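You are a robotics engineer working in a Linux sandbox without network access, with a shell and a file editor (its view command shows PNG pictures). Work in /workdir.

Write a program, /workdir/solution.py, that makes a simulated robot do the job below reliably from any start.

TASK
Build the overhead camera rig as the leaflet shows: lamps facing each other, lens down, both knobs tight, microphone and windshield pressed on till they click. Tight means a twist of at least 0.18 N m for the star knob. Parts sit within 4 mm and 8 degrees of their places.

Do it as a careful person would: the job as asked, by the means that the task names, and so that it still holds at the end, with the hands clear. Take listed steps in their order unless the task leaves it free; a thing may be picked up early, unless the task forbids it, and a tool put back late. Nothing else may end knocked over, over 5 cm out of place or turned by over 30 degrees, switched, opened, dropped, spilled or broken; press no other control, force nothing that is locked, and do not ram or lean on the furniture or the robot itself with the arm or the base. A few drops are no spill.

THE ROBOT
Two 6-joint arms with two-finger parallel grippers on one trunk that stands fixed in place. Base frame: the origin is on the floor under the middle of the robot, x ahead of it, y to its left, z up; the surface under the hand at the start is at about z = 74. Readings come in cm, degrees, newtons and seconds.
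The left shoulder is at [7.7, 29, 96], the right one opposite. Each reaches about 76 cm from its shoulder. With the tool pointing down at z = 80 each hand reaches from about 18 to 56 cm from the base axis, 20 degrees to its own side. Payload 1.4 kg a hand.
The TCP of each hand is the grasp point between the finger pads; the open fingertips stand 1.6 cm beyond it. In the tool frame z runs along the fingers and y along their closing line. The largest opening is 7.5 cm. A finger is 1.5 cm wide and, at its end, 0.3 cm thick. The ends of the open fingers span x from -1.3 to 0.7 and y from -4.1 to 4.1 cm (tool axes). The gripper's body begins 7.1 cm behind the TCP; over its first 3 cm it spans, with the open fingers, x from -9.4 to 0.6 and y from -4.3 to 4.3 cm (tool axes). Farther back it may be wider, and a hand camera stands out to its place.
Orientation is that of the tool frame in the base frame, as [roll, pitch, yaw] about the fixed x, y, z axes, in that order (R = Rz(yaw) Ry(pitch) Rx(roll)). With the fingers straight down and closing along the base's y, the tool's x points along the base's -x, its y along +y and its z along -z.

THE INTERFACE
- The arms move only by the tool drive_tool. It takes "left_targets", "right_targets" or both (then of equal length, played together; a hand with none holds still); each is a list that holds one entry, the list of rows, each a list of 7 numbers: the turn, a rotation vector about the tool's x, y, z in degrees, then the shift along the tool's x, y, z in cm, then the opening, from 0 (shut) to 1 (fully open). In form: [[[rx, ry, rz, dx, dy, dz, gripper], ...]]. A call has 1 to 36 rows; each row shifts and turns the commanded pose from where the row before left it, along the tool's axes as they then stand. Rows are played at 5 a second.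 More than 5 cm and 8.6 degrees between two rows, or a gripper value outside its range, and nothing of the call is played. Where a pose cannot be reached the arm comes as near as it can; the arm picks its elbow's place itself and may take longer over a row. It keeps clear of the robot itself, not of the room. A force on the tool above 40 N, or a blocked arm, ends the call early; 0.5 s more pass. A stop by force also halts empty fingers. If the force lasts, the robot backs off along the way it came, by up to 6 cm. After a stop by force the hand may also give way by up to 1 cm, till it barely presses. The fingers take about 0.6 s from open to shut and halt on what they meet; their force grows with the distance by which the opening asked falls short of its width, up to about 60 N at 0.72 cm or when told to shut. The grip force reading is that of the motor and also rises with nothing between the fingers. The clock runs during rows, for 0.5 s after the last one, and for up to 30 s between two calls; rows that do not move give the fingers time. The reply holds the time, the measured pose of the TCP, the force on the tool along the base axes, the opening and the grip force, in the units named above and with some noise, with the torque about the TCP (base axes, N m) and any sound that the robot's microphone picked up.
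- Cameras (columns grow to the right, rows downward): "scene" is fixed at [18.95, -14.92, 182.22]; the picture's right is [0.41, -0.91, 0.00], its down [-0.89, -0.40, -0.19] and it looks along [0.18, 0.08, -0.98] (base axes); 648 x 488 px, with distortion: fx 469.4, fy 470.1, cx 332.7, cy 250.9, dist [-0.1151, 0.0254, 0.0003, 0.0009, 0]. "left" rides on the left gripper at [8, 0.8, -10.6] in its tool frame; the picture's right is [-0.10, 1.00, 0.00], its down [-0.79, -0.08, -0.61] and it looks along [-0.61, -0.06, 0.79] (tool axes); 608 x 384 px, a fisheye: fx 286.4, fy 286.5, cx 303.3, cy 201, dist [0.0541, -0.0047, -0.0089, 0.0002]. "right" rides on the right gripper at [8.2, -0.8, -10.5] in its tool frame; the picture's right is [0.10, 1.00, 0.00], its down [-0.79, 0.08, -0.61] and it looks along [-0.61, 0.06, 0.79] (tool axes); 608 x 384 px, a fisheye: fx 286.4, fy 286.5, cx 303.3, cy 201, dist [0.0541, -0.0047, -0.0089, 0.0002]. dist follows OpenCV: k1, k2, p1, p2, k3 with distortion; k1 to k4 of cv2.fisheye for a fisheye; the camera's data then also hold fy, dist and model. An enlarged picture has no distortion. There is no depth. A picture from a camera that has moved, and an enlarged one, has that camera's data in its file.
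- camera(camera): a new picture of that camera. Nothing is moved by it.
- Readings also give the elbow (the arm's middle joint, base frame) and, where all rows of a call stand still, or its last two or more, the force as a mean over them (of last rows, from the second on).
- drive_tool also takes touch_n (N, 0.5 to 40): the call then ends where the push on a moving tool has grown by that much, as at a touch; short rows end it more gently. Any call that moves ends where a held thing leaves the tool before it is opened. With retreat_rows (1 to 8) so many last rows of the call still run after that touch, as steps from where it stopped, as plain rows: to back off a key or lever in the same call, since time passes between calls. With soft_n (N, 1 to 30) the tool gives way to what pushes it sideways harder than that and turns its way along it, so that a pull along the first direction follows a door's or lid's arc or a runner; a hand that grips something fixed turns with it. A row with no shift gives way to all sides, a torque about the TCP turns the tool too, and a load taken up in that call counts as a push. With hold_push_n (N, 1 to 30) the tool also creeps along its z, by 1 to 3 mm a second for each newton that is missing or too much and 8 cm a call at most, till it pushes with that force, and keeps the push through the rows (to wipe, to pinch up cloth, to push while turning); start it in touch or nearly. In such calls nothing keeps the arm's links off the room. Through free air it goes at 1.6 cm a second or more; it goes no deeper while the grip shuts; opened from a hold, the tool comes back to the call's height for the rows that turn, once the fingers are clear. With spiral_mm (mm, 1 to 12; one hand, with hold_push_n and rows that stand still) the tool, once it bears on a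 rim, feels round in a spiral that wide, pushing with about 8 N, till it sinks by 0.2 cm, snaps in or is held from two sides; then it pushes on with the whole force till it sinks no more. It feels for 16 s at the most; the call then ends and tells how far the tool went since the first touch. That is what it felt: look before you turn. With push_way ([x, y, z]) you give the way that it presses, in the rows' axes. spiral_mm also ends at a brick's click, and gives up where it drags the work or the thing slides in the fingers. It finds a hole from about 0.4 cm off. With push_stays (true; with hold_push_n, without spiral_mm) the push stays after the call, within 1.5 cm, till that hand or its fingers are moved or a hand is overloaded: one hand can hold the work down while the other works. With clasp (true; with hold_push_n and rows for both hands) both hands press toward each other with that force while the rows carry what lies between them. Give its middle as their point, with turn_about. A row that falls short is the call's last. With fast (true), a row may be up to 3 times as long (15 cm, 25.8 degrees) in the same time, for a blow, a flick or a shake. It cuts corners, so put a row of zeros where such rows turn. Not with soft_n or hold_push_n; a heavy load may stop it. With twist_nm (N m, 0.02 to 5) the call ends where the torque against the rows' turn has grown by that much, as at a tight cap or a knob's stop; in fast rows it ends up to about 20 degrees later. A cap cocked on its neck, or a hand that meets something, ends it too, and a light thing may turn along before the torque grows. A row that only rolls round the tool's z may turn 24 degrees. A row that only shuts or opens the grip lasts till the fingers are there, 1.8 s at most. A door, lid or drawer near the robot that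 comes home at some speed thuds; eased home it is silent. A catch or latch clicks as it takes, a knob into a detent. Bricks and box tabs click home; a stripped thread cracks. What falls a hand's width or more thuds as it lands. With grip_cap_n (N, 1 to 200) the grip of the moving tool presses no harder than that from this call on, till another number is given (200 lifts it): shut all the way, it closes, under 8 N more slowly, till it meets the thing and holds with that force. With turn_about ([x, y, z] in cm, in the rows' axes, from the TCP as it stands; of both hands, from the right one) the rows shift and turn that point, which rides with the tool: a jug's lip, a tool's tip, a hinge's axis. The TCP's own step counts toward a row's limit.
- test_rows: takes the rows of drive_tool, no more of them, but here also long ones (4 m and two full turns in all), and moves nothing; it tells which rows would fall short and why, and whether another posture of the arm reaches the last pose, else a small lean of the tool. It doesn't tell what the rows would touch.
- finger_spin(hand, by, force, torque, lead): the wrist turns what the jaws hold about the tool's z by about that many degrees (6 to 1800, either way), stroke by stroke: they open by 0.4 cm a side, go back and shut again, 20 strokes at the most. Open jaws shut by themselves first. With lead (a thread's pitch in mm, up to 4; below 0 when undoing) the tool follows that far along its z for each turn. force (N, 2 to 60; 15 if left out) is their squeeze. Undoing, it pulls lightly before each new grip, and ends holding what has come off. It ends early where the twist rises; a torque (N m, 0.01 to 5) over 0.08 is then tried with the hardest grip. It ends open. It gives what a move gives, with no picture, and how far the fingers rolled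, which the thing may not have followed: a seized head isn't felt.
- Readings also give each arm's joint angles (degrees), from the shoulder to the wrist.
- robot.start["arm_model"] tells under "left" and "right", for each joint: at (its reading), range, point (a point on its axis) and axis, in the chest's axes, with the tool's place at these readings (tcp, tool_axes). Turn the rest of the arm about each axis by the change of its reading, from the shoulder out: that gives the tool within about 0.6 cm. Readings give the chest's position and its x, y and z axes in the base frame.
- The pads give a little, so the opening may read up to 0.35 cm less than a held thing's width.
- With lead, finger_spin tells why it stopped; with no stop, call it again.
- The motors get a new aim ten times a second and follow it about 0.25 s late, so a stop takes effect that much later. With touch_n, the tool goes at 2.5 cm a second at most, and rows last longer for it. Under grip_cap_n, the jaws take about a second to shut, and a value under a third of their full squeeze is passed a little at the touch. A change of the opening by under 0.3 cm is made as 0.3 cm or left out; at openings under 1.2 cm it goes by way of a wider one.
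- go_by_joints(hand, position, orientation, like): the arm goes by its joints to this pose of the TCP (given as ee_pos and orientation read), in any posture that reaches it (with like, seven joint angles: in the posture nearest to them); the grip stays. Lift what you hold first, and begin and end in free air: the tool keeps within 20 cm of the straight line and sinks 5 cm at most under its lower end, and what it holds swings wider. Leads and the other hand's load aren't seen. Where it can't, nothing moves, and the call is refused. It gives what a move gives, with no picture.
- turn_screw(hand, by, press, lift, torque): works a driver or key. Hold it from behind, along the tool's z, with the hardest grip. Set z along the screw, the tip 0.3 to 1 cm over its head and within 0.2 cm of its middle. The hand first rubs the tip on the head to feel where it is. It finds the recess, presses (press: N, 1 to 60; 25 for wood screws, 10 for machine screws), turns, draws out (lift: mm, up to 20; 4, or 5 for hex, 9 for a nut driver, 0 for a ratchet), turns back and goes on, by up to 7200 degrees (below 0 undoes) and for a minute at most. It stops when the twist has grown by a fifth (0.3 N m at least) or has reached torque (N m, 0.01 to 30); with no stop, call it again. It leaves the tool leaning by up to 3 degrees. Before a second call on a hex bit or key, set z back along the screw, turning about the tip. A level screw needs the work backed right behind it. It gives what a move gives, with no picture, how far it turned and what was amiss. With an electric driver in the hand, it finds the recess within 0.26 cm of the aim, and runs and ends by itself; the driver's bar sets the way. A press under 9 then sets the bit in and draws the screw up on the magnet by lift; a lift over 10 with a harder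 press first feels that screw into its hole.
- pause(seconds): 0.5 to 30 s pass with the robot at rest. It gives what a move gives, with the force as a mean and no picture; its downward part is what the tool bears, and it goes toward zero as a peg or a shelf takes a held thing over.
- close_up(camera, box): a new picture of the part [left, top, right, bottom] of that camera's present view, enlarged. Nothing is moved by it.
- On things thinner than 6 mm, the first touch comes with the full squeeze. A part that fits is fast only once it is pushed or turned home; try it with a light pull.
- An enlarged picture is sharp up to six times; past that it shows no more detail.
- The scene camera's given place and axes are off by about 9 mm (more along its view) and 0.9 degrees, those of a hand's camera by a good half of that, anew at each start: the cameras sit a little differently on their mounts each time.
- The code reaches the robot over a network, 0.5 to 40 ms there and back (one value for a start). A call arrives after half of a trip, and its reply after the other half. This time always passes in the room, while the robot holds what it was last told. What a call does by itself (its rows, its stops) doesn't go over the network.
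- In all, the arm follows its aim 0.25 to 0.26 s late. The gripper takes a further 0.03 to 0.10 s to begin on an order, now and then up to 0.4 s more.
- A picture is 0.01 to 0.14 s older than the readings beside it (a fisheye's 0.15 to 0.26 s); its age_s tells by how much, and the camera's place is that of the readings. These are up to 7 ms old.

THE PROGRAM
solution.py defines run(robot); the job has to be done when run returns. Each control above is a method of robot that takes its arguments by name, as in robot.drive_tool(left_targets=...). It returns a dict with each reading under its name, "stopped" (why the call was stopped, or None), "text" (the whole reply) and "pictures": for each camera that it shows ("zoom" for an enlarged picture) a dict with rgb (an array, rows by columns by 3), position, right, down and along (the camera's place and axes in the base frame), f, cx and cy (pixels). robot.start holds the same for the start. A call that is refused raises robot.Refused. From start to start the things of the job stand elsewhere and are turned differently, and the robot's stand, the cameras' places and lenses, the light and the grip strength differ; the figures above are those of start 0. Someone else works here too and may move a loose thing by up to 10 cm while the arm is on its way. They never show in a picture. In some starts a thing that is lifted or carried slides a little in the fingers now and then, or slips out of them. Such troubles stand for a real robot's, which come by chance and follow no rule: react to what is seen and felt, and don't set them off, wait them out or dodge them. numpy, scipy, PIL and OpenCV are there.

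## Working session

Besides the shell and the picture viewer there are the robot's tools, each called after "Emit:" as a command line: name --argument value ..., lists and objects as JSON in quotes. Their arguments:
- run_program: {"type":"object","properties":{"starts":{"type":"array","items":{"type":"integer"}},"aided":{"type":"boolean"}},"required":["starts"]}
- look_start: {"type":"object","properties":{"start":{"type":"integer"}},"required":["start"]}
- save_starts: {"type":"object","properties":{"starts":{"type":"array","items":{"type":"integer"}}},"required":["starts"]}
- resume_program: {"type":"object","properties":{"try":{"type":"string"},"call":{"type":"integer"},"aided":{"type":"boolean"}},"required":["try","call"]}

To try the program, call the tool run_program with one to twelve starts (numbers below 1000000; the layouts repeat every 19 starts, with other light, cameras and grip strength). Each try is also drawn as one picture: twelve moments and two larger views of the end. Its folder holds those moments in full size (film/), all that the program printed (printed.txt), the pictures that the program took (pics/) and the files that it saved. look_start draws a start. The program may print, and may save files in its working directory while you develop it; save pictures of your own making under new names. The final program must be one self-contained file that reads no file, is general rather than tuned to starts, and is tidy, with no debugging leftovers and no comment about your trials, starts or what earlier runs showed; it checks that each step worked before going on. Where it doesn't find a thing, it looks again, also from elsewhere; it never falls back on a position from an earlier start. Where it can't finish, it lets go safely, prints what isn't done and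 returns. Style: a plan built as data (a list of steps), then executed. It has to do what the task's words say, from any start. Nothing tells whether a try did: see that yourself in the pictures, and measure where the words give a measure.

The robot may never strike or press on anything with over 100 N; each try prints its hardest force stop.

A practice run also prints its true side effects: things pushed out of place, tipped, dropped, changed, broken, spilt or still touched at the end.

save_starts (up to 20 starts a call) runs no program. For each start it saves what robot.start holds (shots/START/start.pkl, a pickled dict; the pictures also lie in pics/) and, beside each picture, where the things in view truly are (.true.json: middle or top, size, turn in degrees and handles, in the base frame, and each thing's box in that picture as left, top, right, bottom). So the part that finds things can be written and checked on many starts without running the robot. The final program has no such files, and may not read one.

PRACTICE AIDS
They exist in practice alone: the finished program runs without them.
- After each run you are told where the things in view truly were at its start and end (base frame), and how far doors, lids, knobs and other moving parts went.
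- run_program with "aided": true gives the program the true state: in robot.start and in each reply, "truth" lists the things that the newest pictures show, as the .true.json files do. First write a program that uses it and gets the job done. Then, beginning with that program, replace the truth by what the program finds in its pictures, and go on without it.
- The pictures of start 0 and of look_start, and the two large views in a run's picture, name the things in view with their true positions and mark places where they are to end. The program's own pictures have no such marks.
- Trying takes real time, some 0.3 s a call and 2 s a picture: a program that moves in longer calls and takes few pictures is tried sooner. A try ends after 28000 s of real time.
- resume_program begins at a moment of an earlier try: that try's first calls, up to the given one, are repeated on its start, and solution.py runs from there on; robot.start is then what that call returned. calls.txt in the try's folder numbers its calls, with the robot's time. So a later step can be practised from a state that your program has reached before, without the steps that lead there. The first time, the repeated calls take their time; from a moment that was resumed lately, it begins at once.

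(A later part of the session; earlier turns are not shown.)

View /workdir/tmp/a.png

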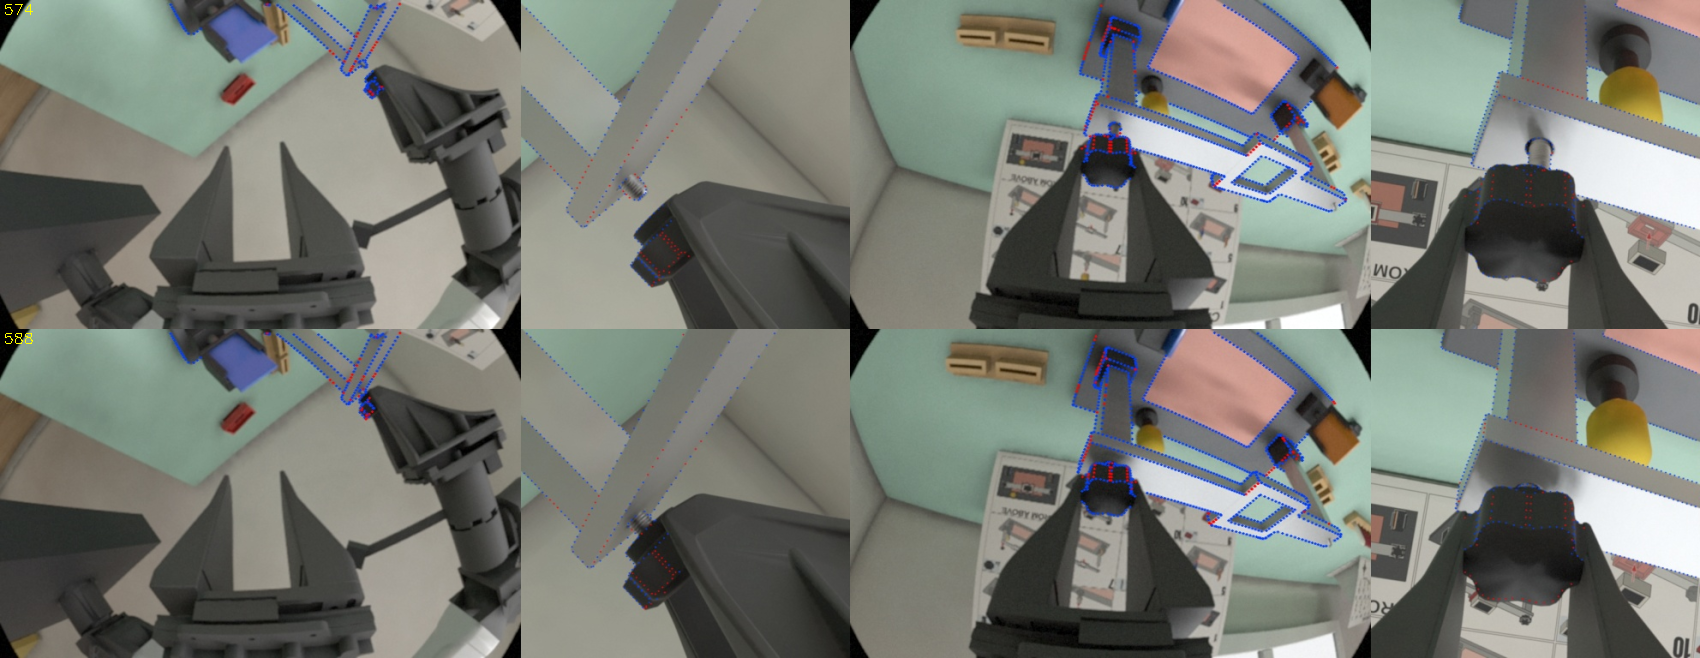

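```bash
cd /workdir && ls && ls runs | head -50 && wc -l dev/src/* && cat dev/src/a_geom.py dev/src/b_parts.py
```

```text
__pycache__
dev
pics
runs
shots
solution.py
start0
tmp
020_start43
021_start43
022_start43
023_start43
024_start43
025_start101
025_start103
025_start104
025_start105
025_start95
025_start96
025_start97
025_start99
026_start11
026_start13
026_start15
026_start18
027_start12
027_start14
027_start16
027_start17
027_start52
027_start54
027_start55
027_start56
028_start11
028_start13
028_start15
028_start18
028_start21
028_start24
029_start114
029_start115
029_start117
029_start118
029_start120
029_start121
029_start122
029_start123
029_start124
029_start126
029_start128
029_start131
   244 dev/src/a_geom.py
   174 dev/src/b_parts.py
   242 dev/src/c_arm.py
   246 dev/src/d_lens.py
   160 dev/src/e_find.py
   330 dev/src/f_plan.py
   124 dev/src/g_robot.py
   240 dev/src/h_eyes.py
   274 dev/src/i_hands.py
   193 dev/src/j_plan.py
    10 dev/src/y_exp.py
    97 dev/src/z_debug.py
  2334 total
"""Builds the overhead camera rig of the leaflet with two arms.

The hands' cameras survey the table and calibrate the arms against the rig's base. For each step
of PLAN the part is found, a grasp is chosen that suits both its present and its final place (by
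way of the table if none does), and the part is lined up by sight, seated by feel and inspected.
Lengths are in cm, angles in degrees, forces in N. A pose is a 4 x 4 matrix.
"""
from contextlib import contextmanager, nullcontext, suppress
from copy import copy
from dataclasses import dataclass
from functools import cached_property
from itertools import chain, compress

import cv2
import numpy as np
from scipy import linalg, ndimage
from scipy.spatial import ConvexHull
from scipy.spatial.transform import Rotation

TABLE = 74.0
UP = np.array([0.0, 0.0, 1.0])


class Mishap(Exception):
    """Something did not go as planned; the step is tried again."""


# ---------------------------------------------------------------------------------- geometry

def pose(position=(0, 0, 0), rotation=None):
    position = np.asarray(position, float)
    T = np.tile(np.eye(4), position.shape[:-1] + (1, 1))
    T[..., :3, 3] = position
    if rotation is not None:
        T[..., :3, :3] = rotation
    return T


def at(x=0, y=0, z=0):
    return pose(np.stack(np.broadcast_arrays(x, y, z), -1))


def turn(axis, angle):
    angle = np.radians(angle)
    T = np.tile(np.eye(4), np.shape(angle) + (1, 1))
    i, j = (axis + 1) % 3, (axis + 2) % 3
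    T[..., i, i] = T[..., j, j] = np.cos(angle)
    T[..., j, i] = np.sin(angle)
    T[..., i, j] = -np.sin(angle)
    return T


def rx(angle):
    return turn(0, angle)


def ry(angle):
    return turn(1, angle)


def rz(angle):
    return turn(2, angle)


def inv(T):
    R = np.swapaxes(T[..., :3, :3], -1, -2)
    return pose(-(R @ T[..., :3, 3:])[..., 0], R)


def apply(T, points):
    """Points given in the frame T (or in each of many frames), in T's parent frame."""
    points = np.asarray(points, float)
    shift = T[..., :3, 3] if points.ndim == 1 else T[..., None, :3, 3]
    return points @ np.swapaxes(T[..., :3, :3], -1, -2) + shift


def delta(A, B):
    """The shift and the rotation vector that lead from A to B, in A's axes."""
    D = inv(A) @ B
    return np.concatenate([D[..., :3, 3], Rotation.from_matrix(D[..., :3, :3]).as_rotvec(degrees=True)], -1)


def motion(d):
    """The pose that a shift and a rotation vector lead to."""
    d = np.array(d, float)
    return pose(d[..., :3], Rotation.from_rotvec(d[..., 3:], degrees=True).as_matrix())


def length(v):
    return np.linalg.norm(v, axis=-1)


def unit(v):
    return v / (length(v)[..., None] + 1e-12)


def angle_between(a, b):
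    return np.degrees(np.arccos(np.clip((unit(a) * unit(b)).sum(-1), -1, 1)))


def combine(A, B):
    """Every pose of A followed by every pose of B."""
    return (np.reshape(A, (-1, 1, 4, 4)) @ np.reshape(B, (1, -1, 4, 4))).reshape(-1, 4, 4)


def grid(*axes):
    return np.stack(np.meshgrid(*axes, indexing='ij'), -1).astype(float)


# ------------------------------------------------------------------------------------ shapes

COLOURS = {
    'table': (135, 175, 148), 'plate': (78, 78, 80), 'black': (38, 38, 38), 'pink': (225, 150, 135),
    'red': (160, 45, 42), 'yellow': (185, 150, 25), 'white': (205, 203, 195), 'wood': (175, 135, 80),
    'brass': (170, 135, 45), 'grey': (105, 103, 105), 'blue': (45, 85, 175), 'orange': (205, 115, 35),
    'led': (130, 120, 70), 'screen': None, 'steel': None, 'hole': None}
MATERIALS = list(COLOURS)


def box(x, y, z, rounding=0):
    """The corners of a box; x and y are either widths or ranges."""
    x, y = [(-a / 2, a / 2) if np.isscalar(a) else a for a in (x, y)]
    corners = grid(x, y, z).reshape(-1, 3)
    if not rounding:
        return corners
    outward = np.sign(corners - corners.mean(0))[:, None]
    octant = unit(np.array([[1, 0, 0], [0, 1, 0], [0, 0, 1], [7, 4, 0], [4, 7, 0], [7, 0, 4],
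                            [4, 0, 7], [0, 7, 4], [0, 4, 7], [1, 1, 1]]))
    return (corners[:, None] + rounding * outward * (octant - 1)).reshape(-1, 3)


def lathe(*profile, sides=24):
    """A solid of revolution about z, from pairs of radius and height."""
    return apply(rz((np.arange(sides) + .5) * 360 / sides), [[r, 0, z] for r, z in profile]).reshape(-1, 3)


def walls(outer, inner, z):
    (X, Y), (x, y) = np.divide(outer, 2), np.divide(inner, 2)
    return [box((-X, -x), (-Y, Y), z), box((x, X), (-Y, Y), z), box((-X, X), (y, Y), z), box((-X, X), (-Y, -y), z)]


def twice(solids, x=0, y=0):
    """The solids moved by x and y, and their mirror images (across x, unless y is given)."""
    mirror = [1, -1, 1] if y else [-1, 1, 1]
    return [(s + [x, y, 0]) * m for s in solids for m in (1, mirror)]


class Shape:
    """A union of convex solids, given as lists of corner points under the names of their materials."""

    def __init__(self, **solids):
        pieces = [(points, name) for name, group in solids.items() for points in group]
        self.solids = [points for points, _ in pieces]
        self.material = np.array([MATERIALS.index(name) for _, name in pieces])
        self.corners = np.vstack(self.solids)
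        edges, normals, planes, offset = [], [], [], 0
        for points in self.solids:
            hull = ConvexHull(points)
            faces = hull.equations
            planes.append(faces[np.unique(faces.round(4) + 0.0, axis=0, return_index=True)[1]])
            for i, neighbours in enumerate(hull.neighbors):
                for k, j in enumerate(neighbours):
                    if j > i and faces[i, :3] @ faces[j, :3] < .9999:
                        edges.append(np.delete(hull.simplices[i], k) + offset)
                        normals.append(faces[[i, j], :3])
            offset += len(points)
        self.edges, self.normals, self.planes = np.array(edges), np.array(normals), np.vstack(planes)
        self.crease = (self.normals[:, 0] * self.normals[:, 1]).sum(1) < .77
        self.owner = np.repeat(np.arange(len(planes)), [len(p) for p in planes])
        self.first = np.searchsorted(self.owner, np.arange(len(planes)))
        self.low, self.high = self.corners.min(0), self.corners.max(0)
        self.middle = (self.low + self.high) / 2
        self.radius = length(self.corners - self.middle).max()
        self.bounds = box(*zip(self.low, self.high))
        self.blocks = []
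        for points in self.solids:
            middle, half = (points.max(0) + points.min(0)) / 2, np.ptp(points, axis=0) / 2
            reach = length((points - middle)[:, :2]).max()
            self.blocks.append((middle, half, reach if np.pi * reach ** 2 < 4 * half[0] * half[1] else 0))

    def cast(self, origin, rays):
        """Distance, face normal and material where each ray first meets the shape."""
        slope = rays @ self.planes[:, :3].T
        t = -(self.planes[:, :3] @ origin + self.planes[:, 3]) / np.where(slope == 0, 1e-12, slope)
        entering = np.where(slope < 0, t, -1e9)
        near = np.maximum.reduceat(entering, self.first, axis=1)
        far = np.minimum.reduceat(np.where(slope >= 0, t, 1e9), self.first, axis=1)
        near = np.where((near < far) & (near > 0), near, np.inf)
        solid = near.argmin(1)
        face = np.where(self.owner == solid[:, None], entering, -np.inf).argmax(1)
        return near.min(1), self.planes[face, :3], self.material[solid]

    def outside(self, points):
        """How far the points lie outside the nearest solid's faces; negative within."""
        heights = points @ self.planes[:, :3].T + self.planes[:, 3]
        return np.maximum.reduceat(heights, self.first, axis=-1).min(-1)

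    def distance(self, points):
        """The points' signed distance from the boxes and cylinders that enclose the solids."""
        nearest = np.inf
        for middle, half, radius in self.blocks:
            d = np.abs(points - middle) - half
            if radius:
                d = np.stack([length((points - middle)[..., :2]) - radius, d[..., 2]], -1)
            nearest = np.minimum(nearest, length(np.maximum(d, 0)) + np.minimum(d.max(-1), 0))
        return nearest

    def outline(self):
        """Small balls (x, y, z, radius) along the edges of the shape's bounding box."""
        axes = [np.linspace(a, b, int((b - a) / 1.5) + 2) for a, b in zip(self.low + .1, self.high - .1)]
        points = grid(*axes).reshape(-1, 3)
        on_edge = (np.abs(points - self.middle) > self.high - self.middle - .11).sum(1) > 1
        return np.c_[points[on_edge], np.full(on_edge.sum(), .1)]


class Frame:
    """A pose relative to a parent frame (or to the robot's base), with or without a shape."""

    def __init__(self, T, parent=None, shape=None):
        self.T, self.parent, self.shape = T, parent, shape

    @property
    def world(self):
        return self.T if self.parent is None else self.parent.world @ self.T

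    def rides_on(self, frame):
        return self is frame or (self.parent is not None and self.parent.rides_on(frame))

    def attach(self, parent):
        self.T = self.world if parent is None else inv(parent.world) @ self.world
        self.parent = parent


class Span(Frame):
    """A level frame midway between two others, with its x from the first to the second."""

    def __init__(self, first, second):
        super().__init__(np.eye(4))
        self.ends = first, second

    @property
    def world(self):
        a, b = [end.world[:3, 3] for end in self.ends]
        return pose((a + b) / 2) @ rz(np.degrees(np.arctan2(*(b - a)[1::-1])))


# ------------------------------------------------------------------------------------- parts

def pinch(spot, width, closing, cost=0.0, above=-9.0, within=9.0):
    """Grasps of a spot from all around one closing line ('x', '-x', 'y', '-y' or 'z' of the part).

    The fingertips stay `above` a height, and `within` a distance past the spot sideways, where a
    table may be. Gives each tool pose with its width and cost."""
    line = {'x': rz(90), '-x': rz(-90), 'y': rz(0), '-y': rz(180), 'z': rx(90)}[closing]
    grasps = []
    for tilt in (180,) if closing == 'z' else range(0, 360, 5):
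        T = ry(tilt) @ at(z=-.4)
        tips = apply(T, [[.6, 0, 1.6], [-.75, 0, 1.6]])
        way = np.sign(T[0, 2].round(3))
        back = max(0, (way * tips[:, 0]).max() - within)
        up = max(0, above - spot[2] - tips[:, 2].min())
        grasps.append((pose(spot) @ line @ at(-way * back, 0, up) @ T, width, cost))
    return grasps


@dataclass(eq=False)
class Kind:
    """A sort of thing. Its frame has z up as it is built in, and its origin in the middle of its foot."""
    name: str
    shape: Shape
    colours: list        # the colour classes by which it is found
    folds: int           # its symmetry about z
    rests: list          # the ways it can lie on the table, the usual one first
    grasps: list = ()
    squeeze: float = 60
    depth: float = 0     # how far it sinks from first meeting its seat
    lead: float = .2     # and how far till it is sure to be in
    push: float = 8
    clicks: bool = False
    mouths: tuple = (0,)    # where along its x it meets its seat
    corner: tuple = ()      # for a close fit with no lead-in: a corner of the face that enters first

    def __post_init__(self):
        self.symmetries = rz(np.arange(self.folds) * 360 / self.folds)
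        self.round = self.folds > 6
        self.rests = [at(*-apply(R, self.shape.middle)[:2], -apply(R, self.shape.corners)[:, 2].min()) @ R
                      for R in self.rests]

    def period(self, rest):
        """The least turn on the table after which it looks the same."""
        return 360 / self.folds if abs(rest[2, 2]) > .99 else 360

    @cached_property
    def holds(self):
        """The grasps in which the pads, and only they, touch the part: tool poses, widths and costs."""
        pad = grid(np.arange(.6, -8, -.2), [1], np.arange(1.6, -6, -.2)).reshape(-1, 3)
        pad = pad[pad[:, 0] > np.interp(pad[:, 2], [-5.6, -4.3, -1.6, 1.6], [-9.4, -6.3, -3.2, -.75])]
        palm = np.array(PALM_BALLS)
        holds = []
        for T, width, cost in self.grasps:
            gaps = np.array([self.shape.outside(apply(T, pad * [1, side * width / 2, 1])) for side in (1, -1)])
            patch = pad[(gaps.max(0) < .12) & (pad[:, 2] > -2)]
            if len(patch) > 5 and gaps.min() > -.07 and (self.shape.distance(apply(T, palm[:, :3])) > palm[:, 3]).all():
                holds.append((T, width, cost + .5 / length(patch.std(0))))
        return tuple(map(np.array, zip(*holds)))


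def star():
    """The knob's six lobes, as three crossed slabs."""
    lobe = [apply(rz(a), [r, 0, z]) for r, a in [(1.6, 0), (1.53, 9), (1.53, -9), (1.29, 28), (1.29, -28)]
            for z in (.67, 1.75)]
    return [apply(rz([a, a + 180]), lobe).reshape(-1, 3) for a in (30, 90, 150)]


UPRIGHT, INVERTED = rz(0), rx(180)

BASE = Kind('base', Shape(
    plate=[box(17, 32, (0, 1.65), .2)],
    pink=[box((-5.86, 4.72), 17.04, (1, 1.66))],
    black=twice(walls((3.16, 3.16), (2.08, 2.08), (1.65, 5.4)), 1.94, 13),
    steel=twice([lathe((.85, 1.65), (.85, 2.55), (.58, 3), sides=4)], -5.5, 12),
    brass=[lathe((.35, 1.65), (.35, 2), (.22, 2.4), sides=16) + [6.75, -7, 0]]), ['pink'], 1, [UPRIGHT])

POST_BLOCK = Kind('post block', Shape(
    wood=[box(11.6, 5.6, (0, .56))] + twice(walls((4, 4), (2.36, 2.36), (.56, 2.76)), 3.3)), ['wood'], 2, [UPRIGHT])

FILTER_BLOCK = Kind('filter block', Shape(
    wood=[box(12.4, 4.4, (0, .56))] + twice(walls((5.6, 1.76), (4.45, .45), (.56, 2.18)), 3.3)), ['wood', 'blue'], 2, [UPRIGHT])

MICROPHONE = Kind('microphone', Shape(
    black=[lathe((1.4, 0), (1.4, 1)), lathe((1, 1), (.7, 1.3)), lathe((.7, 1), (.7, 3.4))],
    brass=[lathe((1.03, 3.4), (1.03, 3.8))],
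    grey=[lathe((.7, 3.8), (.7, 5.7), (.48, 6))]), ['black', 'pale', 'wood'], 36, [ry(97), UPRIGHT],
    pinch((0, 0, 4.9), 1.4, 'y', above=3.95, within=.55) + pinch((0, 0, 2.3), 1.4, 'y', within=.8)
    + pinch((0, 0, .6), 2.8, 'y', above=.2, within=1.1) + pinch((0, 0, 3.6), 2.06, 'y', 1, within=.7),
    depth=.75, push=30, clicks=True)

WINDSHIELD = Kind('windshield', Shape(
    yellow=[lathe((1.32, 0), (1.5, .3), (1.5, 2.63), (1.22, 3.34), (.61, 3.75), (.1, 3.8))],
    hole=[lathe((.76, -.01), (.76, .1))]), ['yellow'], 36, [ry(90), UPRIGHT],
    pinch((0, 0, 1.6), 3, 'y', within=1.1) + pinch((0, 0, 1.9), 3.7, 'z', 3), depth=2.2, push=30, clicks=True)

LAMP = Kind('lamp', Shape(
    black=[box(3.4, 3.4, (0, 1.9), .06), box(5, (-1.3, .6), (3.8, 8), .15), box(5, (.6, 1.35), (3.7, 4.1))]
    + twice([box((2.17, 2.5), (.6, 1.35), (4.1, 7.9)), box((1.78, 2.17), (1.04, 1.35), (4.1, 7.62))]),
    steel=[lathe((.5, 1.9), (.5, 3.8), sides=12)],
    led=[box(4.3, (.5, .62), (4.2, 7.7))]), ['black', 'wood'], 1, [UPRIGHT, rx(84), rx(-87), ry(96), ry(-96), INVERTED],
    [g for sign in ('', '-') for g in pinch((0, -.1, 6.3), 5, sign + 'x', within=1)
     + pinch((0, -.35, 7.4), 1.9, sign + 'y', .7, above=6.8) + pinch((0, 0, 1), 3.4, sign + 'y', 1, above=.3)
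     + pinch((0, 0, 1), 3.4, sign + 'x', 1, above=.3)], depth=1.35, push=12)

BLUE_FILTER, ORANGE_FILTER = [Kind(
    colour + ' filter', Shape(**{colour: [box(4.2, .3, (0, 5.8))]}), [like], 2, [rx(90), rx(-90)],
    pinch((0, 0, 5), .3, 'y', above=4.25) + pinch((0, 0, 5), 4.2, 'x', 4, above=4.25),
    squeeze=30, depth=3.9, lead=.65, push=17) for colour, like in (('blue', 'blue'), ('orange', 'wood'))]

POST = Kind('post', Shape(
    steel=[np.vstack([box(2, 2, (.45, 15)), box(1.3, 1.3, (0, 0))]),
           lathe((.3, 15), (.3, 16.6), (.18, 16.8), sides=12)]), ['pale'], 4, [ry(90)],
    [g for z in (7.5, 10, 12, 13.8) for g in pinch((0, 0, z), 2, 'y', .05 * z, within=.8)], depth=3.75, push=10)

BAR = Kind('cross bar', Shape(
    steel=walls((7.05, 5.5), (4.8, 3.6), (0, 1)) + twice([box((3.5, 14.6), 2.55, (0, 1))]),
    hole=twice([lathe((.38, .9), (.38, 1.005), sides=16)], 13)), ['pale'], 2, [UPRIGHT],
    [g for x in (0, 2, -2) for g in pinch((x, 0, .5), 5.5, 'y', .6 * abs(x), above=.15)]
    + [g for x in (5.5, -5.5) for g in pinch((x, 0, .5), 2.55, 'y', 5, above=.15)]
    + [g for y in (2, -2) for g in pinch((0, y, .5), 7.05, 'x', 4, above=.15)], depth=1.8, mouths=(-13, 13))

KNOB = Kind('star knob', Shape(
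    black=[lathe((.88, 0), (.88, .67), sides=16)] + star()), ['black'], 6, [UPRIGHT, INVERTED],
    pinch((0, 0, 1.2), 3.2, 'y', above=.35), depth=.85, push=5)

CRADLE = Kind('cradle', Shape(
    red=walls((6.7, 4.9), (6, 4.22), (1.4, 2.4)) + walls((6.7, 4.9), (2.74, 2.74), (1, 1.4))
    + walls((4.6, 3.4), (2.74, 2.74), (0, 1))), ['red'], 2, [UPRIGHT, INVERTED],
    pinch((0, 0, 1.8), 4.9, 'y', above=1.25) + pinch((0, 0, 1.8), 6.7, 'x', 1.5, above=1.25),
    depth=1, push=5, corner=(2.3, 1.7, 0))

CAMERA = Kind('camera', Shape(
    white=[box(5.8, 4, (1, 3.79), .4)], screen=[box(4.4, 3, (3.6, 3.8))],
    black=[lathe((1.2, 0), (1.2, 1))]), ['pale', 'black'], 2, [UPRIGHT, INVERTED, rx(90), rx(-90)],
    pinch((0, 0, 2.8), 4, 'y', above=2.25) + pinch((0, 0, 2.8), 5.8, 'x', .3, above=2.25),
    depth=1, push=5, corner=(2.9, 2, 1))


# What is to be found, the more striking things first, and the blocks in whose slots some of them stand.
INVENTORY = [POST_BLOCK, POST, POST, FILTER_BLOCK, BLUE_FILTER, ORANGE_FILTER, CRADLE, WINDSHIELD, BAR, LAMP, LAMP,
             CAMERA, MICROPHONE, KNOB, KNOB]
BLOCK_OF = {POST: POST_BLOCK, BLUE_FILTER: FILTER_BLOCK, ORANGE_FILTER: FILTER_BLOCK}
SLOTS = at([-3.3, 3.3], 0, .6)


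class Thing(Frame):
    """A thing on the table or in the rig. Its stance gives the covariance with which it may lie off its pose."""

    def __init__(self, kind, T, parent=None, stance=None):
        super().__init__(T, parent, kind.shape)
        self.kind, self.stance = kind, stance
        self.rivals = []        # other poses that a closer look may yet bear out
        self.origins = []       # where it has lain on the table
        self.entered = False    # whether it stands straight in its seat's mouth, or deeper
        self.turned = 0         # how far it has been screwed on

    @property
    def middle(self):
        return apply(self.world, self.shape.middle)

    @property
    def region(self):
        return self.middle + 1.2 * (apply(self.world, self.shape.bounds) - self.middle)

    def variants(self):
        """Its pose, and other ways in which it could lie on the same spot."""
        spot, radius = at(*self.middle[:2], apply(self.world, self.shape.corners)[:, 2].min()), self.shape.radius
        poses = spot @ rz(np.array([0, -45, 45, -90, 90]) / radius) @ inv(spot) @ self.world
        if radius > 6:
            return list(combine(poses, at([0, -1.5, 1.5, 0, 0], [0, 0, 0, -.8, .8])))
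        return [*poses, *[spot @ rz(yaw) @ R for R in self.kind.rests for yaw in np.arange(0, self.kind.period(R), 30)]]
```

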